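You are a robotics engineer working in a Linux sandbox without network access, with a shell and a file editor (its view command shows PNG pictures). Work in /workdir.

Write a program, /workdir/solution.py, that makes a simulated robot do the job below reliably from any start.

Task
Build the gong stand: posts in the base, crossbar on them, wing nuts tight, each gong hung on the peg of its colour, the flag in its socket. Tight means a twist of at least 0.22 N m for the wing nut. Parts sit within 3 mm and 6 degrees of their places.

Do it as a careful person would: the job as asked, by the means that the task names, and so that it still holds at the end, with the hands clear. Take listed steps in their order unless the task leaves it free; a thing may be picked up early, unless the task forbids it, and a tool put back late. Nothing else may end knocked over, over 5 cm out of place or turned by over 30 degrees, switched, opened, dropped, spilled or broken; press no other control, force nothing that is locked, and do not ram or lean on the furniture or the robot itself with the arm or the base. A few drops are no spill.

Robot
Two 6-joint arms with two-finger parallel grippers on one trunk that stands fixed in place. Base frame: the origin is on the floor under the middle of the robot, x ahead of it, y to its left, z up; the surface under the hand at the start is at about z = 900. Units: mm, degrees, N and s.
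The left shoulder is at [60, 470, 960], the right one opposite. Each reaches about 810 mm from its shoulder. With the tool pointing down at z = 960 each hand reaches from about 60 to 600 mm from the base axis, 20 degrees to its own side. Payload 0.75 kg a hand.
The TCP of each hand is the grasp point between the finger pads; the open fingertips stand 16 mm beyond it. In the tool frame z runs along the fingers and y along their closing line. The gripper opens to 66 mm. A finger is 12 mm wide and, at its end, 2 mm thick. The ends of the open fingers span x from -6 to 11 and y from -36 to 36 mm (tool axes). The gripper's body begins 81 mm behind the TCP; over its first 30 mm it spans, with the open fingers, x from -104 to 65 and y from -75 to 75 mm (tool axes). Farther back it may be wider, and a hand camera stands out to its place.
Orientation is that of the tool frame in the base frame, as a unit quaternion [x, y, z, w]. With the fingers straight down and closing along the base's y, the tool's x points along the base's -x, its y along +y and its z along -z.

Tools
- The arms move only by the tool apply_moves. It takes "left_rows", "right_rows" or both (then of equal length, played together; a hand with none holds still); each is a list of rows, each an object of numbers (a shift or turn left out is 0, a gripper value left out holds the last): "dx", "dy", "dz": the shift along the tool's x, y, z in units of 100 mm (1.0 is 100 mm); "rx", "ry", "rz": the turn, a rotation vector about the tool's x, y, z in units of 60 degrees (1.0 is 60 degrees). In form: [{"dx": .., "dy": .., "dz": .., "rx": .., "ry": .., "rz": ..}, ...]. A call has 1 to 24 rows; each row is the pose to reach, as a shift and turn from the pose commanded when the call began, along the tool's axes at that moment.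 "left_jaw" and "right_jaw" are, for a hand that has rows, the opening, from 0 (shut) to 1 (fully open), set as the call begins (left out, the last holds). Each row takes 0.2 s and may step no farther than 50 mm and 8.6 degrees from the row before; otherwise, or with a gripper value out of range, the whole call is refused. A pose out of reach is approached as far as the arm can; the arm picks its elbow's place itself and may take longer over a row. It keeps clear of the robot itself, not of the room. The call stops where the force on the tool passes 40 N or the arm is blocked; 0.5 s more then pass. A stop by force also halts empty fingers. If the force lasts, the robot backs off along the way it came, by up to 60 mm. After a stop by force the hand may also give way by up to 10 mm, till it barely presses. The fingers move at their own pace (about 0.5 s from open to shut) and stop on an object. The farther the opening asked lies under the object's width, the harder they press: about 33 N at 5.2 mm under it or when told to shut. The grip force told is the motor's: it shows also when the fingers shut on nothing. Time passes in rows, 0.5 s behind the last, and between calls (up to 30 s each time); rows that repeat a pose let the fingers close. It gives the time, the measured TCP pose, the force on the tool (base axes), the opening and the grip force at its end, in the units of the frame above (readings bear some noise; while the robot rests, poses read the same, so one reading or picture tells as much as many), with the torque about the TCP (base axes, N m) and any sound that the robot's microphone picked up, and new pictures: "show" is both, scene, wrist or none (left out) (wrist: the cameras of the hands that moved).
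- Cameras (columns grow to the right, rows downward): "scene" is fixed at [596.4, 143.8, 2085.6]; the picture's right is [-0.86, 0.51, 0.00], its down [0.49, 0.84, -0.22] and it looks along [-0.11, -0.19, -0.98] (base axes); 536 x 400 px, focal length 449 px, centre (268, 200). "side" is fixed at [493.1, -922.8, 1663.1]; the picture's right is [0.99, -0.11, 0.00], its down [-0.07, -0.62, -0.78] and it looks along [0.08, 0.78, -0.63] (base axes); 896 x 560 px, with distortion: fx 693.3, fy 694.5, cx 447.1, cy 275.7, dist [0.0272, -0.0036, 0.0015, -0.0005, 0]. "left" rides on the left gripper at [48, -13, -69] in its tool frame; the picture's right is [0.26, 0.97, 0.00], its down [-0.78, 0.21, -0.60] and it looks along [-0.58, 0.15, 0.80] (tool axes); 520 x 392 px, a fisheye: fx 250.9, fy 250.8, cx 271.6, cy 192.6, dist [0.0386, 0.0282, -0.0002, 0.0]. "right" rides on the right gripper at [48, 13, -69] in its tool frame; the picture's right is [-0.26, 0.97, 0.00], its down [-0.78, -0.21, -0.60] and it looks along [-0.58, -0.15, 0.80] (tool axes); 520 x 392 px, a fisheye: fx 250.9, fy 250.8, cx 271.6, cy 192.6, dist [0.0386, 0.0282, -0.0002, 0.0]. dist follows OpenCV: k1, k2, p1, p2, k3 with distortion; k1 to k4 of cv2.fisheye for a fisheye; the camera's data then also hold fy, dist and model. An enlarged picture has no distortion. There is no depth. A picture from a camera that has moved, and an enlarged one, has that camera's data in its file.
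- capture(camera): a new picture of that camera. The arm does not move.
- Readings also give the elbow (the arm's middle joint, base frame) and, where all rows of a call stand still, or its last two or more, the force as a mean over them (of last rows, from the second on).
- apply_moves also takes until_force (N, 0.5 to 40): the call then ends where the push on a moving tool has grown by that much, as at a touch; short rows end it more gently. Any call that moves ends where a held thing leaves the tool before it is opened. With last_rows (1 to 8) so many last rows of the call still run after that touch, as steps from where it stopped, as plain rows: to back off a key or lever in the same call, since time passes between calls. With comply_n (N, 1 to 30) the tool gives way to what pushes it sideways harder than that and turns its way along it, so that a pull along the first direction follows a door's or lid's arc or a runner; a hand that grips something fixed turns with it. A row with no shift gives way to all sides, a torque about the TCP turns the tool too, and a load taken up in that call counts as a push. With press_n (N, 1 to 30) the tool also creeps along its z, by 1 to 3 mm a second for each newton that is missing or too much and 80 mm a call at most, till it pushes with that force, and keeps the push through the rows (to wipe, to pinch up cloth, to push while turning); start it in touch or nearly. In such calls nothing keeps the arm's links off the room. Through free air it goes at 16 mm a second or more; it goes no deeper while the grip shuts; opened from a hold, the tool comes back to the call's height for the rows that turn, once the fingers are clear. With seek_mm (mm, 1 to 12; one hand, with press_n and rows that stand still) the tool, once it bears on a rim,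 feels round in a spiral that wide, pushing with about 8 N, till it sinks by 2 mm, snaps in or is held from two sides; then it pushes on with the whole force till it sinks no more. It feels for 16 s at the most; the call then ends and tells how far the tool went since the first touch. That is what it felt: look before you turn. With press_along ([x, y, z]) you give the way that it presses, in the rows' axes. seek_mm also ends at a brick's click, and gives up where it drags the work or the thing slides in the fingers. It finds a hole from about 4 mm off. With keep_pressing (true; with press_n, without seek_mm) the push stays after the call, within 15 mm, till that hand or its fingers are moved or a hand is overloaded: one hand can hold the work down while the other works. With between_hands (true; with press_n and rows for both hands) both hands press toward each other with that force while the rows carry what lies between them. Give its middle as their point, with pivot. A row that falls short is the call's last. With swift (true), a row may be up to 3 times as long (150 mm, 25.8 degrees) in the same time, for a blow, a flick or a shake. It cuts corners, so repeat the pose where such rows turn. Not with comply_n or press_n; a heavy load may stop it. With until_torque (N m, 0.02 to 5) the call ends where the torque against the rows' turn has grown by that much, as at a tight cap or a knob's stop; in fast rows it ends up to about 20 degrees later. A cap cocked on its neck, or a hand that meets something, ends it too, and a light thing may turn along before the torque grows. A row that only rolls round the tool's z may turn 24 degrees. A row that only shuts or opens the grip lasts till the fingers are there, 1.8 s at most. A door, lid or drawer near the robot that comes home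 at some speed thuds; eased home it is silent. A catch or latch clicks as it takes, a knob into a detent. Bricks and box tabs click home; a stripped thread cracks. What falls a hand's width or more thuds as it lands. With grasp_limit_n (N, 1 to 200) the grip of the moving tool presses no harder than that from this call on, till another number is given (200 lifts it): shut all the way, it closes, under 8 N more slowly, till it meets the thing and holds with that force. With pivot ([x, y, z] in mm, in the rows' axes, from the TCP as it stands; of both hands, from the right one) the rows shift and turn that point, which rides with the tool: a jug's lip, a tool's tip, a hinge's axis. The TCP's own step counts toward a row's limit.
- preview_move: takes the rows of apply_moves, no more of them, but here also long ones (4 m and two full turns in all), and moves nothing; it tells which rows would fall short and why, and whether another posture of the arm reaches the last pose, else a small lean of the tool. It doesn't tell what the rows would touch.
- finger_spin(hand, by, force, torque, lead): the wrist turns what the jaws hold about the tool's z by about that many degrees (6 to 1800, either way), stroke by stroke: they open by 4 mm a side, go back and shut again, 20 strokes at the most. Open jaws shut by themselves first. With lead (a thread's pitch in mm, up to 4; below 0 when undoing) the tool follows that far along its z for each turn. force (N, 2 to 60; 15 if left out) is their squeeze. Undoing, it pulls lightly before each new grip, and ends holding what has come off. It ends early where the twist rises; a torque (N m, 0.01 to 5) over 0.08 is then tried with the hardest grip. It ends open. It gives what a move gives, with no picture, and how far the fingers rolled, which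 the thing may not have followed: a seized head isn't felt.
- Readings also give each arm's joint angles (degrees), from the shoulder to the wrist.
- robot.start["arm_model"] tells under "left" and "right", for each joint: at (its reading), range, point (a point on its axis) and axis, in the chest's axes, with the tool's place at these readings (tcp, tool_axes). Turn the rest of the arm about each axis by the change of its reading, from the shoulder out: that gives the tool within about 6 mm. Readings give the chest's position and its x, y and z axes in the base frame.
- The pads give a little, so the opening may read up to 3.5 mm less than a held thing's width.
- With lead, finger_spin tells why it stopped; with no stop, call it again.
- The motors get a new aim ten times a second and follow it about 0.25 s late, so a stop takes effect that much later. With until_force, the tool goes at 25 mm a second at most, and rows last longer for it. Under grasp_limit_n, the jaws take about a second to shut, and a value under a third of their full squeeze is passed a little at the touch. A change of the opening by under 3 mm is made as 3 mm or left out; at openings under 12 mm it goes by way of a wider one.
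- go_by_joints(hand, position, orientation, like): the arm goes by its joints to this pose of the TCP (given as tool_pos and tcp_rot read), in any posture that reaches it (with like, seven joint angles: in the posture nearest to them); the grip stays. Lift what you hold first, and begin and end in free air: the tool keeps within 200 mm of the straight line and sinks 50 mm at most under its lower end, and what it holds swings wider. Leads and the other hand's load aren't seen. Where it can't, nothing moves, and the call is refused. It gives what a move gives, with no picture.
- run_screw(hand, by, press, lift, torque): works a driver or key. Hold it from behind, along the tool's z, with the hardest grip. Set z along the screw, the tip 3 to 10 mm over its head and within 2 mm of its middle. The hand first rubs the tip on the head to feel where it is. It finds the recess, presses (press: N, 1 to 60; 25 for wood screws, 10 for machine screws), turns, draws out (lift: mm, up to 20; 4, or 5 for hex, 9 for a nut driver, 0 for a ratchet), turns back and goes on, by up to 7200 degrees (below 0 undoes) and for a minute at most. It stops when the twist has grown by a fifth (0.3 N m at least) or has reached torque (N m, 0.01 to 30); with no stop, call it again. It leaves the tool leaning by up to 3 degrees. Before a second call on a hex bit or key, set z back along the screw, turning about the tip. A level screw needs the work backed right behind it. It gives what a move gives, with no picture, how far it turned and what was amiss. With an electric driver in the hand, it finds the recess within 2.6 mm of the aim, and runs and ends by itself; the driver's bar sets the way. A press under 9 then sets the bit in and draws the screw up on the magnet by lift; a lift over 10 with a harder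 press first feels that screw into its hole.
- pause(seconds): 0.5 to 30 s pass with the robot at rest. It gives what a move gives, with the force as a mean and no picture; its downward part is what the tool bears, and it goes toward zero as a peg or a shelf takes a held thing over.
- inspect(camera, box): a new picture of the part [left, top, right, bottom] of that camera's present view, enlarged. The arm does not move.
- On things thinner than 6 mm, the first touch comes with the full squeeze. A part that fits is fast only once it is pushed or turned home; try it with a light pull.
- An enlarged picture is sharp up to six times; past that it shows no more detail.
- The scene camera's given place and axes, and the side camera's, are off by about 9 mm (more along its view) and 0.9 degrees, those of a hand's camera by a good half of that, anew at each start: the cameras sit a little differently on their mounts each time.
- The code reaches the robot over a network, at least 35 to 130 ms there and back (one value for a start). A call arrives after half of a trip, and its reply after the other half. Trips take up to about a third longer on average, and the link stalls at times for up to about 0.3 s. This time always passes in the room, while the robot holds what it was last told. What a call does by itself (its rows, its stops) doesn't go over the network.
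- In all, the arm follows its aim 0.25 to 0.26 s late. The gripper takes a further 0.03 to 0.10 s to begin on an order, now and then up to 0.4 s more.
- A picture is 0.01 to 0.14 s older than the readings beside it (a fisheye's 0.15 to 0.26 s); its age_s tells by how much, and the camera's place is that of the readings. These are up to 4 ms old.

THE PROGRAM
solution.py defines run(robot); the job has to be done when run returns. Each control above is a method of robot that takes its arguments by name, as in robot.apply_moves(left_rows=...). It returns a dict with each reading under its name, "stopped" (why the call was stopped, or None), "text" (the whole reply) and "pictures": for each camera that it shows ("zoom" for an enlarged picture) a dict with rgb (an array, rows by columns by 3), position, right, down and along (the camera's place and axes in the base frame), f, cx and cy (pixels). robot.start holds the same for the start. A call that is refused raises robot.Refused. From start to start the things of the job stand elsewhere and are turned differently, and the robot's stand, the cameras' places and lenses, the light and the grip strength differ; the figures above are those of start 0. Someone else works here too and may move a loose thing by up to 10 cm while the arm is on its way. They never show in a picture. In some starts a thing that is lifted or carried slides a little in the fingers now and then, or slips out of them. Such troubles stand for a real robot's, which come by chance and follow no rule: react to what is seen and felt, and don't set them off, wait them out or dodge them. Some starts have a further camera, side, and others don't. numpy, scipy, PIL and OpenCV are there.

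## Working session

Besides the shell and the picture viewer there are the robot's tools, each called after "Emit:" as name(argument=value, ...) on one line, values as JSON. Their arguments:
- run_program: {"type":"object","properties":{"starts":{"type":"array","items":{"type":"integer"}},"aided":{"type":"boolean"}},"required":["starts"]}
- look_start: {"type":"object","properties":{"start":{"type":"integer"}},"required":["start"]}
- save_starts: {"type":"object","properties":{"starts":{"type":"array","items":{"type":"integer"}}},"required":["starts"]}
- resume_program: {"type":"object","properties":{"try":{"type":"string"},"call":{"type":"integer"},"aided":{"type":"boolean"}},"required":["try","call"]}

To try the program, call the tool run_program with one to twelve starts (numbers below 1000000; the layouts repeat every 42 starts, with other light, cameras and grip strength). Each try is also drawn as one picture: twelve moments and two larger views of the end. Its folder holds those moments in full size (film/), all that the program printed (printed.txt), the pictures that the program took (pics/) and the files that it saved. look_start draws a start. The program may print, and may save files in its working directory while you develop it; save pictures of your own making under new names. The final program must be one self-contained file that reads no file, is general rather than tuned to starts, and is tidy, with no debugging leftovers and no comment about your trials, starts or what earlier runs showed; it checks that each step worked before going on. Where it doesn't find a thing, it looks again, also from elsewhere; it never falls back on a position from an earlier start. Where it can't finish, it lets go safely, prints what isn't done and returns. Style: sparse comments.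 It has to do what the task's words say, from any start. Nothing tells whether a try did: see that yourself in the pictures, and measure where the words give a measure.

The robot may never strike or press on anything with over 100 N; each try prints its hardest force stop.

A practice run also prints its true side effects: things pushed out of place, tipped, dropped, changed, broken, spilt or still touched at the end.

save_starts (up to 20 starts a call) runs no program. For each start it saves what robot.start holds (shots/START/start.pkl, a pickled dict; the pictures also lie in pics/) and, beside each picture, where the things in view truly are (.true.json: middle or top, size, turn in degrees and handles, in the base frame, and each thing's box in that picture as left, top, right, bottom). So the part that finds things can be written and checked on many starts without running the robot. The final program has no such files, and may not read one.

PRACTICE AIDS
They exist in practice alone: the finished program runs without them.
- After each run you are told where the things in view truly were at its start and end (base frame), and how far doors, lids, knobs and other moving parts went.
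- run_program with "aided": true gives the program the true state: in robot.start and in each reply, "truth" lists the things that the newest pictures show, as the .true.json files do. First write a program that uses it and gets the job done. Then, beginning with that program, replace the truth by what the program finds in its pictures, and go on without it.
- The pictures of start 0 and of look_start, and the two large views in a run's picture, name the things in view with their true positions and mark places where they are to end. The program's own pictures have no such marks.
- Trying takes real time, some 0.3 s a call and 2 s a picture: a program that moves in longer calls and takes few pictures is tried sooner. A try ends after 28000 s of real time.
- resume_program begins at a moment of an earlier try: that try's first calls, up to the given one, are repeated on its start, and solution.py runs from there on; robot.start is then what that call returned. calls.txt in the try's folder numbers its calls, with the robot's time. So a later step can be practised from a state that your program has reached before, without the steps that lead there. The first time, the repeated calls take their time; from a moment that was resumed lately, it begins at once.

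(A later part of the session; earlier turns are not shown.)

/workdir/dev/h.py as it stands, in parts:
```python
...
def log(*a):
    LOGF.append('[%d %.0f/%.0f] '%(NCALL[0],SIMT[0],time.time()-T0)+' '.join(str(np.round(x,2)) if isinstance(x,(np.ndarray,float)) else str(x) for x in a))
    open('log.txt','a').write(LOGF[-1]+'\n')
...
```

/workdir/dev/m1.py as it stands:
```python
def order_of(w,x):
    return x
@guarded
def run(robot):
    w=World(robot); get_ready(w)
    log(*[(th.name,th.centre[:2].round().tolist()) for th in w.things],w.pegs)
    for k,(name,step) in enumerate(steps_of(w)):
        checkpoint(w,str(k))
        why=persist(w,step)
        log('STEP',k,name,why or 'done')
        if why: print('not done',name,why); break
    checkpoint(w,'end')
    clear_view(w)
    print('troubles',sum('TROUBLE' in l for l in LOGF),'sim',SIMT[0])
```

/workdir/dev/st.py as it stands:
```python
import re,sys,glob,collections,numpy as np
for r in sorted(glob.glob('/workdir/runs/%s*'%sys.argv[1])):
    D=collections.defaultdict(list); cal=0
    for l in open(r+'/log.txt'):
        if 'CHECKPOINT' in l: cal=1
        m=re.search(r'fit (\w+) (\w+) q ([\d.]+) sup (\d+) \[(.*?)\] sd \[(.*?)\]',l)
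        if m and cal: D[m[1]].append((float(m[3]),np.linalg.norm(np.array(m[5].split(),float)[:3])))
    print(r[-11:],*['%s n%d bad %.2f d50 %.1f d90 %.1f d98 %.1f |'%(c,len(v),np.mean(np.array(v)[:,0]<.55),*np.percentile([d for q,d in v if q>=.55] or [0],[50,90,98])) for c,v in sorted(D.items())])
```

Emit:
run_program(starts=[0,1,2,3,5,6,13,14])

```text
start 0: the program ran to its end; ended at 1545 s after 893 calls; force stops 0; side effects: none; picture: runs/028_start0/film.png
truly, at the start (base frame, mm): gong stand base middle [459.0, -84.0, 917.0], turned -94.0 degrees; square post middle [431.0, -331.0, 974.0], turned -71.0 degrees; square post middle [447.0, -378.0, 974.0], turned -71.0 degrees; white gong middle [376.0, 212.0, 942.0], turned -69.0 degrees; yellow gong middle [467.0, 184.0, 940.0], turned -69.0 degrees; orange gong middle [426.0, 293.0, 938.0], turned -69.0 degrees; red gong middle [355.0, 266.0, 936.0], turned -69.0 degrees; green gong middle [447.0, 238.0, 935.0], turned -69.0 degrees; blue gong middle [396.0, 157.0, 933.0], turned -69.0 degrees; crossbar middle [347.0, -89.0, 914.0], turned -81.0 degrees; wind flag middle [469.0, -441.0, 942.0], turned -71.0 degrees; wing nut middle [362.0, -395.0, 908.0], turned -79.0 degrees; wing nut middle [331.0, -284.0, 908.0], turned 41.0 degrees; slotted gong holder middle [411.0, 225.0, 908.0], turned -69.0 degrees; post holder middle [447.0, -378.0, 912.0], turned -71.0 degrees; wax tin lid middle [575.0, -220.0, 919.0], turned -90.0 degrees
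truly, at the end (base frame, mm): gong stand base middle [438.0, -81.0, 917.0], turned -86.0 degrees; square post middle [429.0, 54.0, 977.0], turned 91.0 degrees; square post middle [446.0, -215.0, 977.0], turned 1.0 degrees; white gong middle [406.0, 20.0, 1003.0], turned -86.0 degrees; yellow gong middle [409.0, -27.0, 1005.0], turned -87.0 degrees; orange gong middle [412.0, -70.0, 1007.0], turned -87.0 degrees; red gong middle [415.0, -110.0, 1009.0], turned 93.0 degrees; green gong middle [417.0, -147.0, 1011.0], turned 93.0 degrees; blue gong middle [419.0, -184.0, 1012.0], turned -87.0 degrees; crossbar middle [424.0, -81.0, 1034.0], turned -87.0 degrees; wind flag middle [438.0, -95.0, 1071.0], turned -87.0 degrees; wing nut middle [446.0, -215.0, 1045.0], turned 148.0 degrees; wing nut middle [429.0, 54.0, 1045.0], turned 90.0 degrees; post holder middle [449.0, -379.0, 912.0], turned -71.0 degrees; empty rifle magazine middle [575.0, 585.0, 927.0], turned -78.0 degrees; hex key middle [575.0, 480.0, 902.0], turned -70.0 degrees
truly, parts that move: top store unit drawer slides from 0 (shut) to 475 (open) mm: 0 at the start, 0 to 0 on the way, 0 at the end
troubles 0 sim 1545.3
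calls 893 real 1746

start 1: the program ran to its end; ended at 1030 s after 606 calls; force stops 0; side effects: none; picture: runs/028_start1/film.png
truly, at the start (base frame, mm): gong stand base middle [411.0, -41.0, 917.0], turned -95.0 degrees; square post middle [458.0, -310.0, 974.0], turned -105.0 degrees; square post middle [445.0, -358.0, 974.0], turned -105.0 degrees; white gong middle [304.0, 236.0, 942.0], turned -91.0 degrees; yellow gong middle [379.0, 177.0, 940.0], turned -91.0 degrees; orange gong middle [382.0, 292.0, 938.0], turned -91.0 degrees; red gong middle [306.0, 294.0, 936.0], turned -91.0 degrees; green gong middle [380.0, 235.0, 935.0], turned -91.0 degrees; blue gong middle [303.0, 179.0, 933.0], turned -91.0 degrees; crossbar middle [290.0, -39.0, 914.0], turned -87.0 degrees; wind flag middle [428.0, -423.0, 942.0], turned -105.0 degrees; wing nut middle [315.0, -316.0, 908.0], turned 150.0 degrees; wing nut middle [340.0, -406.0, 908.0], turned -143.0 degrees; slotted gong holder middle [342.0, 236.0, 908.0], turned -91.0 degrees; wax tin lid middle [525.0, -170.0, 919.0], turned -90.0 degrees; paste wax tin middle [525.0, -170.0, 910.0], turned -90.0 degrees
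truly, at the end (base frame, mm): gong stand base middle [411.0, -42.0, 917.0], turned -95.0 degrees; square post middle [423.0, 93.0, 977.0], turned -8.0 degrees; square post middle [398.0, -176.0, 977.0], turned -98.0 degrees; white gong middle [304.0, 236.0, 942.0], turned -91.0 degrees; yellow gong middle [379.0, 176.0, 940.0], turned -91.0 degrees; orange gong middle [382.0, 292.0, 938.0], turned -91.0 degrees; red gong middle [306.0, 294.0, 936.0], turned -91.0 degrees; green gong middle [380.0, 234.0, 935.0], turned -91.0 degrees; blue gong middle [331.0, -88.0, 902.0], turned 180.0 degrees; crossbar middle [398.0, -39.0, 1034.0], turned -96.0 degrees; wind flag middle [428.0, -421.0, 942.0], turned -105.0 degrees; wing nut middle [423.0, 93.0, 1045.0], turned 79.0 degrees; wing nut middle [398.0, -176.0, 1045.0], turned 152.0 degrees; empty rifle magazine middle [525.0, 635.0, 927.0], turned -78.0 degrees; hex key middle [525.0, 530.0, 902.0], turned -70.0 degrees; post holder middle [445.0, -358.0, 912.0], turned -105.0 degrees
truly, parts that move: top store unit drawer slides from 0 (shut) to 475 (open) mm: 0 at the start, 0 to 0 on the way, 0 at the end; kitchen scale tare button slides from 0 (shut) to 2 (open) mm: -0 at the start, -0 to -0 on the way, -0 at the end
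not done the blue gong on its peg no grip brings the blue gong to its place
troubles 6 sim 1025.7
calls 606 real 1255

start 2: the program ran to its end; ended at 229 s after 89 calls; force stops 0; side effects: none; picture: runs/028_start2/film.png
truly, at the start (base frame, mm): gong stand base middle [553.0, 12.0, 917.0], turned -89.0 degrees; square post middle [487.0, -220.0, 974.0], turned -85.0 degrees; square post middle [491.0, -270.0, 974.0], turned -85.0 degrees; white gong middle [482.0, 308.0, 942.0], turned -102.0 degrees; yellow gong middle [544.0, 235.0, 940.0], turned -102.0 degrees; orange gong middle [569.0, 348.0, 938.0], turned -102.0 degrees; red gong middle [494.0, 364.0, 936.0], turned -102.0 degrees; green gong middle [556.0, 291.0, 935.0], turned -102.0 degrees; blue gong middle [470.0, 251.0, 933.0], turned -102.0 degrees; crossbar middle [457.0, 7.0, 914.0], turned 96.0 degrees; wind flag middle [497.0, -337.0, 942.0], turned -85.0 degrees; wing nut middle [529.0, -397.0, 908.0], turned 9.0 degrees; wing nut middle [384.0, -268.0, 908.0], turned 135.0 degrees; post holder middle [491.0, -270.0, 912.0], turned -85.0 degrees; empty rifle magazine middle [675.0, 685.0, 927.0], turned -78.0 degrees; wax tin lid middle [675.0, -120.0, 919.0], turned -90.0 degrees
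truly, at the end (base frame, mm): gong stand base middle [553.0, 12.0, 917.0], turned -89.0 degrees; square post middle [487.0, -220.0, 974.0], turned -85.0 degrees; square post middle [491.0, -270.0, 974.0], turned -85.0 degrees; white gong middle [482.0, 308.0, 942.0], turned -102.0 degrees; yellow gong middle [544.0, 235.0, 940.0], turned -102.0 degrees; orange gong middle [569.0, 348.0, 938.0], turned -102.0 degrees; red gong middle [494.0, 364.0, 936.0], turned -102.0 degrees; green gong middle [556.0, 291.0, 935.0], turned -102.0 degrees; blue gong middle [470.0, 251.0, 933.0], turned -102.0 degrees; crossbar middle [457.0, 7.0, 914.0], turned 96.0 degrees; wind flag middle [497.0, -337.0, 942.0], turned -85.0 degrees; wing nut middle [529.0, -397.0, 908.0], turned 9.0 degrees; wing nut middle [384.0, -268.0, 908.0], turned 135.0 degrees; slotted gong holder middle [519.0, 299.0, 908.0], turned -102.0 degrees; post holder middle [491.0, -270.0, 912.0], turned -85.0 degrees; steel parts tray middle [700.0, 430.0, 909.0], turned -94.0 degrees
truly, parts that move: top store unit drawer slides from 0 (shut) to 475 (open) mm: 0 at the start, 0 to 0 on the way, 0 at the end
Traceback (most recent call last):
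  File "solution.py", line 2379, in run
    try: f(Counting(robot))
         ~^^^^^^^^^^^^^^^^^
  File "solution.py", line 2423, in run
    w=World(robot); get_ready(w)
                    ~~~~~~~~~^^^
  File "solution.py", line 2235, in get_ready
    locate(world, nut, survey)
    ~~~~~~^^^^^^^^^^^^^^^^^^^^
  File "solution.py", line 2403, in g
    t=time.time(); r=f(*a,**k)
                     ~^^^^^^^^
  File "solution.py", line 2195, in locate
    raise Trouble("the %s is nowhere to be seen" % thing.name)
<run_path>.Trouble: the wing nut is nowhere to be seen

calls 89 real 266

start 3: the program ran to its end; ended at 585 s after 354 calls; force stops 0; side effects: none; picture: runs/028_start3/film.png
truly, at the start (base frame, mm): gong stand base middle [517.0, -34.0, 917.0], turned -91.0 degrees; square post middle [523.0, -243.0, 974.0], turned -92.0 degrees; square post middle [522.0, -293.0, 974.0], turned -92.0 degrees; white gong middle [433.0, 279.0, 942.0], turned -108.0 degrees; yellow gong middle [488.0, 200.0, 940.0], turned -108.0 degrees; orange gong middle [523.0, 311.0, 938.0], turned -108.0 degrees; red gong middle [451.0, 334.0, 936.0], turned -108.0 degrees; green gong middle [505.0, 256.0, 935.0], turned -108.0 degrees; blue gong middle [415.0, 224.0, 933.0], turned -108.0 degrees; crossbar middle [405.0, -113.0, 914.0], turned -78.0 degrees; wind flag middle [519.0, -360.0, 942.0], turned -92.0 degrees; wing nut middle [488.0, -415.0, 908.0], turned 19.0 degrees; wing nut middle [442.0, -326.0, 908.0], turned 9.0 degrees; empty rifle magazine middle [625.0, 635.0, 927.0], turned -78.0 degrees; hex key middle [625.0, 530.0, 902.0], turned -70.0 degrees
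truly, at the end (base frame, mm): gong stand base middle [517.0, -34.0, 917.0], turned -91.0 degrees; square post middle [521.0, 101.0, 977.0], turned -1.0 degrees; square post middle [514.0, -169.0, 977.0], turned 178.0 degrees; white gong middle [432.0, 280.0, 942.0], turned -108.0 degrees; yellow gong middle [486.0, 201.0, 940.0], turned -109.0 degrees; orange gong middle [528.0, 315.0, 942.0], turned -107.0 degrees; red gong middle [451.0, 334.0, 936.0], turned -108.0 degrees; green gong middle [500.0, 254.0, 936.0], turned -108.0 degrees; blue gong middle [414.0, 225.0, 933.0], turned -108.0 degrees; crossbar middle [556.0, 164.0, 913.0], turned -75.0 degrees; wind flag middle [519.0, -360.0, 942.0], turned -92.0 degrees; wing nut middle [488.0, -415.0, 908.0], turned 19.0 degrees; wing nut middle [442.0, -326.0, 908.0], turned 9.0 degrees; empty rifle magazine middle [625.0, 635.0, 927.0], turned -78.0 degrees; hex key middle [625.0, 530.0, 902.0], turned -70.0 degrees; slotted gong holder middle [468.0, 268.0, 908.0], turned -108.0 degrees
truly, parts that move: top store unit drawer slides from 0 (shut) to 475 (open) mm: 0 at the start, 0 to 0 on the way, 0 at the end
not done the crossbar on the posts no grip brings the crossbar to its place
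troubles 6 sim 584.7
calls 354 real 731

start 5: the program ran to its end; ended at 280 s after 121 calls; force stops 0; side effects: none; picture: runs/028_start5/film.png
truly, at the start (base frame, mm): gong stand base middle [508.0, -78.0, 917.0], turned 91.0 degrees; square post middle [529.0, -340.0, 974.0], turned -85.0 degrees; square post middle [533.0, -390.0, 974.0], turned -85.0 degrees; white gong middle [423.0, 219.0, 942.0], turned -112.0 degrees; yellow gong middle [471.0, 136.0, 940.0], turned -112.0 degrees; orange gong middle [515.0, 243.0, 938.0], turned -112.0 degrees; red gong middle [445.0, 272.0, 936.0], turned -112.0 degrees; green gong middle [493.0, 190.0, 935.0], turned -112.0 degrees; blue gong middle [401.0, 165.0, 933.0], turned -112.0 degrees; crossbar middle [391.0, -175.0, 914.0], turned -86.0 degrees; wind flag middle [539.0, -456.0, 942.0], turned -85.0 degrees; wing nut middle [491.0, -270.0, 908.0], turned 161.0 degrees; wing nut middle [435.0, -434.0, 908.0], turned -112.0 degrees; empty rifle magazine middle [625.0, 585.0, 927.0], turned -78.0 degrees; post holder middle [533.0, -390.0, 912.0], turned -85.0 degrees; wax tin lid middle [625.0, -220.0, 919.0], turned -90.0 degrees
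truly, at the end (base frame, mm): gong stand base middle [508.0, -78.0, 917.0], turned 91.0 degrees; square post middle [529.0, -340.0, 974.0], turned -85.0 degrees; square post middle [533.0, -390.0, 974.0], turned -85.0 degrees; white gong middle [423.0, 219.0, 942.0], turned -112.0 degrees; yellow gong middle [471.0, 136.0, 940.0], turned -112.0 degrees; orange gong middle [515.0, 243.0, 938.0], turned -112.0 degrees; red gong middle [445.0, 272.0, 936.0], turned -112.0 degrees; green gong middle [493.0, 190.0, 935.0], turned -112.0 degrees; blue gong middle [401.0, 165.0, 933.0], turned -112.0 degrees; crossbar middle [391.0, -175.0, 914.0], turned -86.0 degrees; wind flag middle [539.0, -456.0, 942.0], turned -85.0 degrees; wing nut middle [491.0, -270.0, 908.0], turned 161.0 degrees; wing nut middle [435.0, -434.0, 908.0], turned -112.0 degrees; post holder middle [533.0, -390.0, 912.0], turned -85.0 degrees; empty rifle magazine middle [625.0, 585.0, 927.0], turned -78.0 degrees; hex key middle [625.0, 480.0, 902.0], turned -70.0 degrees
not done a post in the base the post is not where it was thought to be
troubles 6 sim 280.2
calls 121 real 280

start 6: the program ran to its end; ended at 1753 s after 1094 calls; force stops 2, the hardest at 44 N; side effects: none; picture: runs/028_start6/film.png
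truly, at the start (base frame, mm): gong stand base middle [565.0, 10.0, 917.0], turned -90.0 degrees; square post middle [561.0, -251.0, 974.0], turned -108.0 degrees; square post middle [546.0, -299.0, 974.0], turned -108.0 degrees; white gong middle [479.0, 326.0, 942.0], turned -115.0 degrees; yellow gong middle [524.0, 241.0, 940.0], turned -115.0 degrees; orange gong middle [573.0, 346.0, 938.0], turned -115.0 degrees; red gong middle [504.0, 378.0, 936.0], turned -115.0 degrees; green gong middle [548.0, 294.0, 935.0], turned -115.0 degrees; blue gong middle [455.0, 273.0, 933.0], turned -115.0 degrees; crossbar middle [453.0, 11.0, 914.0], turned 86.0 degrees; wind flag middle [526.0, -362.0, 942.0], turned -108.0 degrees; wing nut middle [450.0, -384.0, 908.0], turned -131.0 degrees; wing nut middle [464.0, -316.0, 908.0], turned -39.0 degrees; slotted gong holder middle [514.0, 310.0, 908.0], turned -115.0 degrees
truly, at the end (base frame, mm): gong stand base middle [498.0, 12.0, 917.0], turned -92.0 degrees; square post middle [502.0, 147.0, 977.0], turned 86.0 degrees; square post middle [492.0, -123.0, 977.0], turned -92.0 degrees; white gong middle [475.0, 115.0, 1003.0], turned -92.0 degrees; yellow gong middle [523.0, 241.0, 940.0], turned -115.0 degrees; orange gong middle [572.0, 346.0, 938.0], turned -115.0 degrees; red gong middle [500.0, -79.0, 910.0], turned -132.0 degrees; green gong middle [547.0, 294.0, 935.0], turned -115.0 degrees; blue gong middle [469.0, -90.0, 1012.0], turned 88.0 degrees; crossbar middle [484.0, 12.0, 1034.0], turned -92.0 degrees; wind flag middle [526.0, -362.0, 942.0], turned -107.0 degrees; wing nut middle [492.0, -124.0, 1047.0], turned -84.0 degrees; wing nut middle [501.0, 147.0, 1045.0], turned 73.0 degrees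; slotted gong holder middle [513.0, 310.0, 908.0], turned -115.0 degrees; post holder middle [545.0, -298.0, 912.0], turned -107.0 degrees
truly, parts that move: top store unit drawer slides from 0 (shut) to 475 (open) mm: 0 at the start, 0 to 0 on the way, 0 at the end; kitchen scale tare button slides from 0 (shut) to 2 (open) mm: -0 at the start, -0 to -0 on the way, -0 at the end
not done the red gong on its peg the red gong is not where it was thought to be
troubles 15 sim 1753.4
calls 1094 real 1964

start 13: the program ran to its end; ended at 586 s after 299 calls; force stops 0; side effects: none; picture: runs/028_start13/film.png
truly, at the start (base frame, mm): gong stand base middle [454.0, -89.0, 917.0], turned -90.0 degrees; square post middle [388.0, -352.0, 974.0], turned -87.0 degrees; square post middle [391.0, -401.0, 974.0], turned -87.0 degrees; white gong middle [381.0, 174.0, 942.0], turned -84.0 degrees; yellow gong middle [463.0, 125.0, 940.0], turned -84.0 degrees; orange gong middle [450.0, 240.0, 938.0], turned -84.0 degrees; red gong middle [375.0, 232.0, 936.0], turned -84.0 degrees; green gong middle [456.0, 182.0, 935.0], turned -84.0 degrees; blue gong middle [387.0, 117.0, 933.0], turned -84.0 degrees; crossbar middle [348.0, -86.0, 914.0], turned -96.0 degrees; wind flag middle [395.0, -468.0, 942.0], turned -87.0 degrees; wing nut middle [301.0, -288.0, 908.0], turned -111.0 degrees; wing nut middle [464.0, -303.0, 908.0], turned -116.0 degrees; slotted gong holder middle [419.0, 178.0, 908.0], turned -84.0 degrees; post holder middle [391.0, -401.0, 912.0], turned -87.0 degrees; wax tin lid middle [575.0, -220.0, 919.0], turned -90.0 degrees
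truly, at the end (base frame, mm): gong stand base middle [454.0, -89.0, 917.0], turned -90.0 degrees; square post middle [453.0, 46.0, 977.0], turned 90.0 degrees; square post middle [455.0, -224.0, 977.0], turned -90.0 degrees; white gong middle [381.0, 174.0, 942.0], turned -84.0 degrees; yellow gong middle [463.0, 125.0, 940.0], turned -84.0 degrees; orange gong middle [450.0, 240.0, 938.0], turned -84.0 degrees; red gong middle [375.0, 232.0, 936.0], turned -84.0 degrees; green gong middle [456.0, 182.0, 935.0], turned -84.0 degrees; blue gong middle [387.0, 117.0, 933.0], turned -84.0 degrees; crossbar middle [442.0, -89.0, 1034.0], turned -90.0 degrees; wind flag middle [395.0, -469.0, 942.0], turned -87.0 degrees; wing nut middle [453.0, 46.0, 1051.0], turned 106.0 degrees; wing nut middle [588.0, -299.0, 908.0], turned 32.0 degrees; post holder middle [391.0, -402.0, 912.0], turned -87.0 degrees; empty rifle magazine middle [575.0, 585.0, 927.0], turned -78.0 degrees; hex key middle [575.0, 480.0, 902.0], turned -70.0 degrees
truly, parts that move: kitchen scale tare button slides from 0 (shut) to 2 (open) mm: -0 at the start, -0 to -0 on the way, -0 at the end; top store unit drawer slides from 0 (shut) to 475 (open) mm: 0 at the start, 0 to 0 on the way, 0 at the end
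not done a wing nut on its stud no grip brings the wing nut to its place
troubles 6 sim 585.4
calls 299 real 692

start 14: the program ran to its end; ended at 1809 s after 1048 calls; force stops 0; side effects: none; picture: runs/028_start14/film.png
truly, at the start (base frame, mm): gong stand base middle [563.0, 13.0, 917.0], turned -90.0 degrees; square post middle [530.0, -212.0, 974.0], turned -80.0 degrees; square post middle [539.0, -262.0, 974.0], turned -80.0 degrees; white gong middle [470.0, 316.0, 942.0], turned -98.0 degrees; yellow gong middle [538.0, 249.0, 940.0], turned -98.0 degrees; orange gong middle [553.0, 364.0, 938.0], turned -98.0 degrees; red gong middle [478.0, 374.0, 936.0], turned -98.0 degrees; green gong middle [545.0, 306.0, 935.0], turned -98.0 degrees; blue gong middle [462.0, 259.0, 933.0], turned -98.0 degrees; crossbar middle [448.0, 30.0, 914.0], turned 77.0 degrees; wind flag middle [550.0, -327.0, 942.0], turned -80.0 degrees; wing nut middle [625.0, -390.0, 908.0], turned 161.0 degrees; wing nut middle [430.0, -355.0, 908.0], turned -162.0 degrees; empty rifle magazine middle [675.0, 685.0, 927.0], turned -78.0 degrees
truly, at the end (base frame, mm): gong stand base middle [498.0, 3.0, 917.0], turned -91.0 degrees; square post middle [500.0, 139.0, 977.0], turned 87.0 degrees; square post middle [495.0, -132.0, 977.0], turned 177.0 degrees; white gong middle [476.0, 106.0, 1003.0], turned -91.0 degrees; yellow gong middle [474.0, 59.0, 1005.0], turned -91.0 degrees; orange gong middle [472.0, 16.0, 1007.0], turned -91.0 degrees; red gong middle [471.0, -24.0, 1009.0], turned -91.0 degrees; green gong middle [471.0, -62.0, 1011.0], turned 88.0 degrees; blue gong middle [470.0, -99.0, 1012.0], turned -92.0 degrees; crossbar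 middle [484.0, 4.0, 1034.0], turned -91.0 degrees; wind flag middle [496.0, -12.0, 1071.0], turned -91.0 degrees; wing nut middle [494.0, -132.0, 1045.0], turned 90.0 degrees; wing nut middle [500.0, 139.0, 1045.0], turned 71.0 degrees; slotted gong holder middle [507.0, 311.0, 908.0], turned -97.0 degrees; hex key middle [675.0, 580.0, 902.0], turned -70.0 degrees
truly, parts that move: kitchen scale tare button slides from 0 (shut) to 2 (open) mm: -0 at the start, -0 to -0 on the way, -0 at the end; top store unit drawer slides from 0 (shut) to 475 (open) mm: 0 at the start, 0 to 0 on the way, 0 at the end
troubles 0 sim 1808.8
calls 1048 real 1955
```

```bash
cd /workdir/dev; cat > tr.sh <<'E'
for d in /workdir/runs/$1*; do echo == $(basename $d) $(grep CHECKP $d/log.txt | tail -1 | awk '{print "rss",$NF}'); grep -E "TROUBLE|STOP|SOUND|pull_tight" $d/log.txt | grep -v "STOP.*torque\|STOP.*twist" | sed -E 's/^\[([0-9]+) [^]]*\]/\1/; s/apply_moves stopped in //; s/; the commanded.*//; s/is not where it was thought to be//; s/<(g|_send2|play|send|bring|fetch)\b//g; s/TROUBLE //' | cut -c1-130 | awk '{k=$0; sub(/^[0-9]+ /,"",k); if(k==p){n++} else {if(n)print "   x" n+1; n=0; print}; p=k} END{if(n)print "   x" n+1}'; done
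E
bash tr.sh 028; python3 st.py 028
```

```text
== 028_start0 rss 373
465 pull_tight 9 0.41 16.8 [-4.    3.1   2.2  -0.04  0.37  0.41]
592 pull_tight 6 0.53 15.8 [-0.7  -0.8   5.2  -0.14  0.05  0.53]
== 028_start1 rss 378
404 pull_tight 3 0.42 16.2 [-2.3   0.8   1.6  -0.16  0.3   0.42]
544 pull_tight 3 0.42 16.2 [ 1.    0.4   2.5  -0.23  0.02  0.42]
586 STOP row 5 (right hand): the held thing left the tool
586 Slipped the blue gong slipped from the right hand send<travel<go<enter<hang_gong
606 Trouble no grip brings the blue gong to its place plan<hang_gong
   x5
== 028_start13 rss 359
276 Lost the wing nut  look<release<start_nut
298 Trouble no grip brings the wing nut to its place plan<start_nut
   x5
== 028_start14 rss 365
534 STOP row 7 (left hand): the held thing left the tool
560 pull_tight 6 0.43 16.8 [-1.8  -0.2   4.1   0.09  0.24  0.43]
717 pull_tight 3 0.4 16.2 [-3.   -3.5   1.6   0.08  0.18  0.4 ]
== 028_start2
== 028_start3 rss 368
298 Lost the crossbar  look<release<lay_bar
300 STOP row 3 (left hand): the held thing left the tool
300 NoWay the left arm was held up: stopped in row 3 (left hand): the held thing left the tool
304 Lost the crossbar  reach_for<pick<lay_bar
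352 Trouble the crossbar is nowhere to be seen locate<refind
352 Trouble no grip brings the crossbar to its place plan<lay_bar
   x2
== 028_start5 rss 361
73 Lost the post  reach_for<pick<set_post
   x6
== 028_start6 rss 367
92 Trouble the left hand missed the post pass_to<set_post
   x2
321 Lost the wing nut  reach_for<pick<start_nut
346 STOP row 3 (right hand): the force on the tool passed its limit at 40 N (the readings are from after the stop)
349 STOP row 3 (right hand): the force on the tool passed its limit at 44 N (the readings are from after the stop)
363 Lost the wing nut  put_down<start_nut
601 pull_tight 6 0.41 17.0 [ 5.4  -5.8   5.4  -0.01  0.27  0.41]
643 NoWay the way is out of the right arm's reach path_through<turn_fork<tighten
   x5
699 STOP row 17 (right hand): the held thing left the tool
799 pull_tight 0 0.29 22.8 [ 3.2   2.7   4.8  -0.06  0.02  0.29]
812 pull_tight 0 0.31 22.8 [ 2.    0.8   1.8  -0.06  0.04  0.31]
834 pull_tight 0 0.27 22.5 [ 1.8   1.2   3.2  -0.03  0.14  0.27]
845 pull_tight 0 0.39 23.0 [ 3.1   1.5   2.8  -0.06  0.1   0.39]
1037 Lost the red gong  look<release<hang_gong
1048 Lost the red gong  reach_for<pick<hang_gong
   x5
/028_start0 left n175 bad 0.00 d50 0.8 d90 1.8 d98 2.8 | right n182 bad 0.01 d50 0.7 d90 1.6 d98 2.6 | scene n12 bad 0.00 d50 1.2 d90 1.8 d98 5.0 |
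/028_start1 left n102 bad 0.00 d50 0.9 d90 1.8 d98 2.2 | right n108 bad 0.01 d50 0.7 d90 1.7 d98 2.4 | scene n22 bad 0.00 d50 0.3 d90 0.8 d98 1.6 |
028_start13 left n52 bad 0.08 d50 1.5 d90 2.6 d98 2.9 | right n69 bad 0.12 d50 0.7 d90 1.5 d98 2.1 | scene n14 bad 0.21 d50 0.4 d90 1.6 d98 2.0 |
028_start14 left n187 bad 0.00 d50 0.7 d90 1.8 d98 2.7 | right n187 bad 0.00 d50 0.8 d90 1.8 d98 3.6 | scene n24 bad 0.00 d50 0.6 d90 1.9 d98 4.4 |
/028_start2
/028_start3 left n46 bad 0.22 d50 1.1 d90 4.7 d98 9.2 | right n68 bad 0.43 d50 1.1 d90 2.1 d98 3.5 | scene n38 bad 0.71 d50 1.0 d90 1.9 d98 3.1 |
/028_start5 right n11 bad 1.00 d50 0.0 d90 0.0 d98 0.0 | scene n10 bad 0.00 d50 1.2 d90 1.4 d98 1.4 |
/028_start6 left n157 bad 0.06 d50 0.9 d90 2.8 d98 6.1 | right n192 bad 0.13 d50 1.2 d90 4.4 d98 8.5 | scene n31 bad 0.00 d50 0.9 d90 2.0 d98 6.0 |
```

```bash
cd /workdir; wc -l src/*.py dev/h.py dev/m1.py; ls runs
```

```text
   124 src/s00_geom.py
   110 src/s10_shape.py
   101 src/s15_parts.py
   197 src/s20_view.py
    95 src/s25_space.py
    71 src/s30_chain.py
   109 src/s35_world.py
   238 src/s40_arm.py
   106 src/s45_kinds.py
   158 src/s50_scene.py
   193 src/s55_survey.py
   332 src/s60_handle.py
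   178 src/s70_join.py
   138 src/s75_nuts.py
   135 src/s80_job.py
   107 dev/h.py
    14 dev/m1.py
  2406 total
003_start0
004_start0
005_start0
006_start0
007_start0
008_start0
009_start1
010_start1
011_start0
012_start0
013_start0
014_start0
015_start0
016_start0
017_start0
018_start0
019_start0
020_start0
021_start0
022_start0
023_start12
023_start14
023_start17
023_start20
023_start25
023_start4
023_start7
023_start9
024_start0
025_start0
025_start1
025_start4
026_start0
027_start0
027_start1
027_start10
027_start11
027_start2
027_start3
027_start4
027_start5
027_start6
027_start7
028_start0
028_start1
028_start13
028_start14
028_start2
028_start3
028_start5
028_start6
```

```bash
cd /workdir; cat src/s00_geom.py src/s10_shape.py src/s15_parts.py
```

```text
"""Builds the gong stand with two soft arms, guided by edge models fitted to the pictures."""
import collections
import copy
import functools
import itertools
import operator

import cv2
import numpy as np
from scipy.optimize import linear_sum_assignment
from scipy.spatial import ConvexHull
from scipy.spatial.transform import Rotation

X, Y, Z = np.eye(3)
RNG = np.random.default_rng(0)


class Trouble(Exception):
    pass


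class NoWay(Trouble):
    pass


class Lost(Trouble):
    def __init__(self, thing):
        super().__init__("the %s is not where it was thought to be" % thing.name)
        self.thing = thing


class Slipped(Trouble):
    def __init__(self, arm):
        super().__init__("the %s slipped from the %s hand" % (arm.held.name, arm.name))
        self.arm = arm


# ---------------------------------------------------------------- geometry

def unit(v):
    v = np.asarray(v, float)
    return v / np.maximum(np.linalg.norm(v, axis=-1, keepdims=True), 1e-9)


def norm(v):
    return float(np.linalg.norm(v))


def rot(axis, degrees=1.0):
    return cv2.Rodrigues(np.radians(degrees) * np.asarray(axis, float))[0]


def rotvec(R):
    return Rotation.from_matrix(R).as_rotvec(degrees=True)


def pose(p=(0, 0, 0), R=None):
    T = np.eye(4)
    T[:3, 3] = p
    if R is not None:
        T[:3, :3] = R
    return T


def flat_pose(x, y, z, yaw):
    return pose((x, y, z), rot(Z, yaw))


def inv(T):
    return pose(-T[:3, :3].T @ T[:3, 3], T[:3, :3].T)


def at(T, points):
    return np.asarray(points, float) @ T[:3, :3].T + T[:3, 3]


def shifted(T, shift):
    return pose(T[:3, 3] + shift, T[:3, :3])


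def backed(W, distance):
    return W @ pose((0, 0, -distance))


def twist(d, pivot):
    """The rigid move that shifts the pivot by d[:3] and turns about it by d[3:] degrees."""
    R = rot(d[3:])
    return pose(pivot + d[:3] - R @ pivot, R)


def untwist(T, pivot):
    return np.r_[at(T, pivot) - pivot, rotvec(T[:3, :3])]


def between(A, B, share):
    return twist(share * untwist(B @ inv(A), A[:3, 3]), A[:3, 3]) @ A


def yaw_of(v):
    return float(np.degrees(np.arctan2(v[1], v[0])))


def angle(a, b):
    return float(np.degrees(np.arccos(np.clip(unit(a) @ unit(b), -1, 1))))


def frame(z, y):
    z = unit(z)
    x = unit(np.cross(y, z))
    return np.c_[x, np.cross(z, x), z]


def skew(v):
    return np.array([[0, -v[2], v[1]], [v[2], 0, -v[0]], [-v[1], v[0], 0]])


def box_points(*sides):
    return np.array(list(itertools.product(*sides)), float)


def half_spaces(points):
    return np.unique(ConvexHull(points).equations.round(4), axis=0)


# ---------------------------------------------------------------- shapes

class Shape:
    """Edge samples (point, tangent, two face normals, length, shade), round flanks and convex solids.

    Shade -1 marks the outline of a dark part, +1 the rim of a dark hole.
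    """

    def __init__(self):
        self.edges, self.flanks, self.hulls, self.solids, self.bounds = np.zeros((0, 14)), [], [], [], []

    def edge(self, a, b, n1, n2, shade=0, trim=0.0):
        length = norm(b - a) - 2 * trim
        count = max(2, round(length / (2 if length < 40 else 4)))
        way = unit(b - a)
        rows = [np.r_[a + way * (trim + (i + .5) * length / count), way, n1, n2, length / count, shade]
                for i in range(count)]
        self.edges = np.vstack([self.edges, rows])

    def solid(self, points):
        self.hulls.append(np.array(points, float))
        self.solids.append(half_spaces(points))
        centre = np.mean(points, 0)
        self.bounds.append((centre, np.linalg.norm(points - centre, axis=1).max()))

    def prism(self, outline, z0, z1, T=np.eye(4), shade=0, trim=.5, skip=(), sharp=True, solid=True):
        R, n = T[:3, :3], len(outline)
        low, top = (at(T, [(x, y, z) for x, y in outline]) for z in (z0, z1))
        out = [unit(np.cross(low[(i + 1) % n] - low[i], R @ Z)) for i in range(n)]
        for i in range(n):
            if i in skip:
                continue
            self.edge(top[i], top[(i + 1) % n], out[i], R @ Z, shade, trim)
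            self.edge(low[i], low[(i + 1) % n], out[i], -R @ Z, shade, trim)
            if sharp and (i - 1) % n not in skip and out[i] @ out[i - 1] < .8:
                self.edge(low[i], top[i], out[i], out[i - 1], shade)
        if solid:
            self.solid(np.r_[low, top])

    def block(self, sx, sy, z0, z1, x=0.0, **how):
        outline = [(x - sx / 2, -sy / 2), (x + sx / 2, -sy / 2), (x + sx / 2, sy / 2), (x - sx / 2, sy / 2)]
        self.prism(outline, z0, z1, **how)

    def square_hole(self, side, centre):
        for k in range(4):
            out, way = rot(Z, 90 * k) @ X, rot(Z, 90 * k) @ Y
            self.edge(centre + (out - way) * side / 2, centre + (out + way) * side / 2, Z, Z, 1, .5)

    def ring(self, radius, z, T, slopes, shade=0):
        """A circle round T's z axis; slopes are the two faces' normals as (radial, axial)."""
        count = int(np.clip(radius * 4, 12, 28))
        for k in range(count):
            R = T[:3, :3] @ rot(Z, 360 * k / count)
            n1, n2 = (R @ unit((r, 0, a)) for r, a in slopes)
            row = np.r_[T[:3, 3] + R @ (radius, 0, z), R @ Y, n1, n2, 2 * np.pi * radius / count, shade]
            self.edges = np.vstack([self.edges, row])

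    def round_hole(self, radius, z, T=np.eye(4), facing=1, shade=1):
        self.ring(radius, z, T, [(0, facing)] * 2, shade)

    def lathe(self, profile, T=np.eye(4), foot=True, top=True):
        slopes = [(0, -1)] + [(b[1] - a[1], a[0] - b[0]) for a, b in zip(profile, profile[1:])] + [(0, 1)]
        for i, (r, z) in enumerate(profile):
            if (i or foot) and (i < len(profile) - 1 or top):
                self.ring(r, z, T, slopes[i:i + 2])
        for a, b in zip(profile, profile[1:]):
            if b[1] - a[1] > 1.5:
                self.flanks.append((T, a, b))
        turn = np.arange(10) * np.pi / 5
        self.solid(at(T, [(r * np.cos(t), r * np.sin(t), z) for r, z in profile for t in turn]))

    def seen_from(self, eye):
        """Rows of point, tangent, length and the sign of the step in brightness to the tangent's side."""
        e = self.edges
        look = unit(eye - e[:, :3])
        f1, f2 = (e[:, 6:9] * look).sum(1), (e[:, 9:12] * look).sum(1)
        side = np.sign((np.cross(e[:, 3:6], look) * (e[:, 6:9] + e[:, 9:12])).sum(1))
        sign = np.where(e[:, 13] > 0, 1, np.where((e[:, 13] < 0) & (f1 * f2 < 0), side, 0))
        rows = [np.c_[e[:, :6], e[:, 12], sign][np.maximum(f1, f2) > .1]]
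        for T, (r0, z0), (r1, z1) in self.flanks:
            local = at(inv(T), eye)
            lean = (r0 + (r1 - r0) * (local[2] - z0) / (z1 - z0)) / max(norm(local[:2]), 1e-6)
            if abs(lean) < .95:
                count = max(2, round((z1 - z0) / 2))
                for way in (-1, 1):
                    t = np.arctan2(local[1], local[0]) + way * np.arccos(lean)
                    a, b = at(T, [(r * np.cos(t), r * np.sin(t), z) for r, z in ((r0, z0), (r1, z1))])
                    points = a + (np.arange(count)[:, None] + .5) / count * (b - a)
                    rows.append(np.c_[points, np.tile(np.r_[unit(b - a), norm(b - a) / count, 0], (count, 1))])
        return np.vstack(rows)

    def hides(self, eye, points, grow=-.35):
        hidden = np.zeros(len(points), bool)
        if not len(points):
            return hidden
        middle = points.mean(0)
        way, far = unit(middle - eye), norm(middle - eye)
        wide = np.linalg.norm(points - middle, axis=1).max()
        for planes, (centre, radius) in zip(self.solids, self.bounds):
            along = np.clip((centre - eye) @ way, 0, far)
            if norm(eye + along * way - centre) > radius + wide + 1:
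                continue
            start = planes[:, :3] @ eye + planes[:, 3] - grow
            rate = (points - eye) @ planes[:, :3].T
            cut = -start / np.where(np.abs(rate) < 1e-9, 1e-9, rate)
            enter = np.where(rate < 0, cut, 0).max(1)
            hidden |= enter < np.minimum(np.where(rate >= 0, cut, 1).min(1), 1)
        return hidden


# ---------------------------------------------------------------- the parts

COLOURS = ("white", "yellow", "orange", "red", "green", "blue")
TINTS = np.array([(.95, .95, 1), (.9, .75, .2), (.95, .45, .15), (.75, .18, .2), (.25, .6, .35), (.2, .35, .8)])
GONG_WIDTH = dict(zip(COLOURS, (42, 38, 34, 30, 27, 24)))
PEGS = (-102, -55, -12, 28, 66, 103)
GONG_SLOTS = [pose((x, y, 5)) for x in (-58, 0, 58) for y in (-38, 38)]
SPAN = 135
SHOULDER = 112
UPRIGHT = pose(R=rot(X, 90))


def base_shape():
    s = Shape()
    s.block(299.4, 79.6, 0, 7.4, shade=-1, trim=4, sharp=False)
    for x in (-SPAN, SPAN):
        s.block(27.4, 27.4, 7.4, 33.8, x, trim=2)
        s.square_hole(16.7, np.array([x, 0, 34]))
    return s


def bar_shape():
    s = Shape()
    s.block(299.6, 17.8, 0, 13.7, shade=-1, trim=2)
    for x in (-SPAN, SPAN):
        s.round_hole(3.6, 14, pose((x, 0, 0)))
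        s.round_hole(3.6, 0, pose((x, 0, 0)), -1)
    s.lathe([(7.9, 14), (7.9, 27.3)])
    s.round_hole(4.4, 27.3)
    for x in PEGS:
        T = pose((x, -9, 7), rot(X, 90))
        s.lathe([(6.5, 0), (6.5, 11)], T)
        s.lathe([(2.5, 11), (2.5, 20.5)], T, foot=False, top=False)
        s.lathe([(4, 21), (1.5, 26)], T)
    return s


def post_shape():
    s = Shape()
    s.block(16, 16, 2, 112)
    s.lathe([(3, 112), (3, 137), (2, 138)])
    return s


def gong_shape(colour):
    s, w = Shape(), GONG_WIDTH[colour] / 2
    top = 2 * w + 33
    s.prism([(-w, 0), (w, 0), (w, 2 * w), (9.9, 2 * w), (9.9, top), (-9.9, top), (-9.9, 2 * w), (-w, 2 * w)],
            -2, 2, UPRIGHT, trim=1.5, sharp=False, solid=False)
    s.solid(box_points((-w, w), (-2, 2), (0, 2 * w)))
    s.solid(box_points((-10, 10), (-2, 2), (0, top)))
    for face in (-1, 1):
        s.round_hole(5.75, 2 * face, pose((0, 0, top - 17), rot(X, 90)), face, 0)
    return s


def nut_shape():
    s = Shape()
    s.lathe([(8.5, .2), (8.5, 11.8)])
    s.round_hole(3.3, 11.4)
    s.round_hole(3.3, .6, facing=-1)
    for turn in (0, 180):
        s.prism([(8, 2.9), (15.8, 8.1), (17.8, 20.6), (12.5, 22.7), (8, 12.5)], -1.95, 1.95,
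                pose(R=rot(Z, turn)) @ UPRIGHT, trim=1, skip=(4,), sharp=False)
    return s


def flag_shape():
    s = Shape()
    s.lathe([(2.5, 0), (4, 2), (4, 14)], top=False)
    s.lathe([(6, 14), (6, 40.2), (2, 44)], top=False)
    s.lathe([(2, 44), (2, 75)], foot=False)
    s.prism([(2, 50), (36.2, 62), (2, 74.4)], -.75, .75, UPRIGHT, skip=(2,), sharp=False)
    return s


def holder_shape(sx, sy, sz):
    s = Shape()
    s.block(sx, sy, 0, sz, trim=6, sharp=False)
    return s


def finger_shape(side):
    s, flip = Shape(), np.array([1, side, 1])
    s.edge(flip * (9.4, 0, 16), flip * (-.3, 0, 16), -side * Y, Z, -1, .7)
    s.edge(flip * (-.3, 0, 16), flip * (-22.9, 6.1, -48), -side * Y, -X, -1, 1)
    s.edge(flip * (9.4, 2.6, 16), flip * (17.8, 19.85, -25), flip * (1, -.5, 0), flip * (0, 1, .5), -1, 1)
    s.solid(flip * [(9.4, 0, 16), (-.3, 0, 16), (9.4, 2.6, 16), (-.3, 2.6, 16), (21, 26, -40), (21, 5, -40),
                    (-27, 7, -60), (-27, 33, -60)])
    s.solid(flip * [(21, 5, -37), (21, 28, -37), (31, 5, -43), (31, 30, -43), (35, 6, -58), (35, 33, -58),
                    (-27, 7, -60), (-27, 33, -60), (-27, 7, -81), (-27, 33, -81), (35, 7, -81), (35, 33, -81)])
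    return s


FINGERS = {side: finger_shape(side) for side in (-1, 1)}


def fingers_at(T, width):
    return [(shape, T @ pose((0, side * width / 2, 0))) for side, shape in FINGERS.items()]
```

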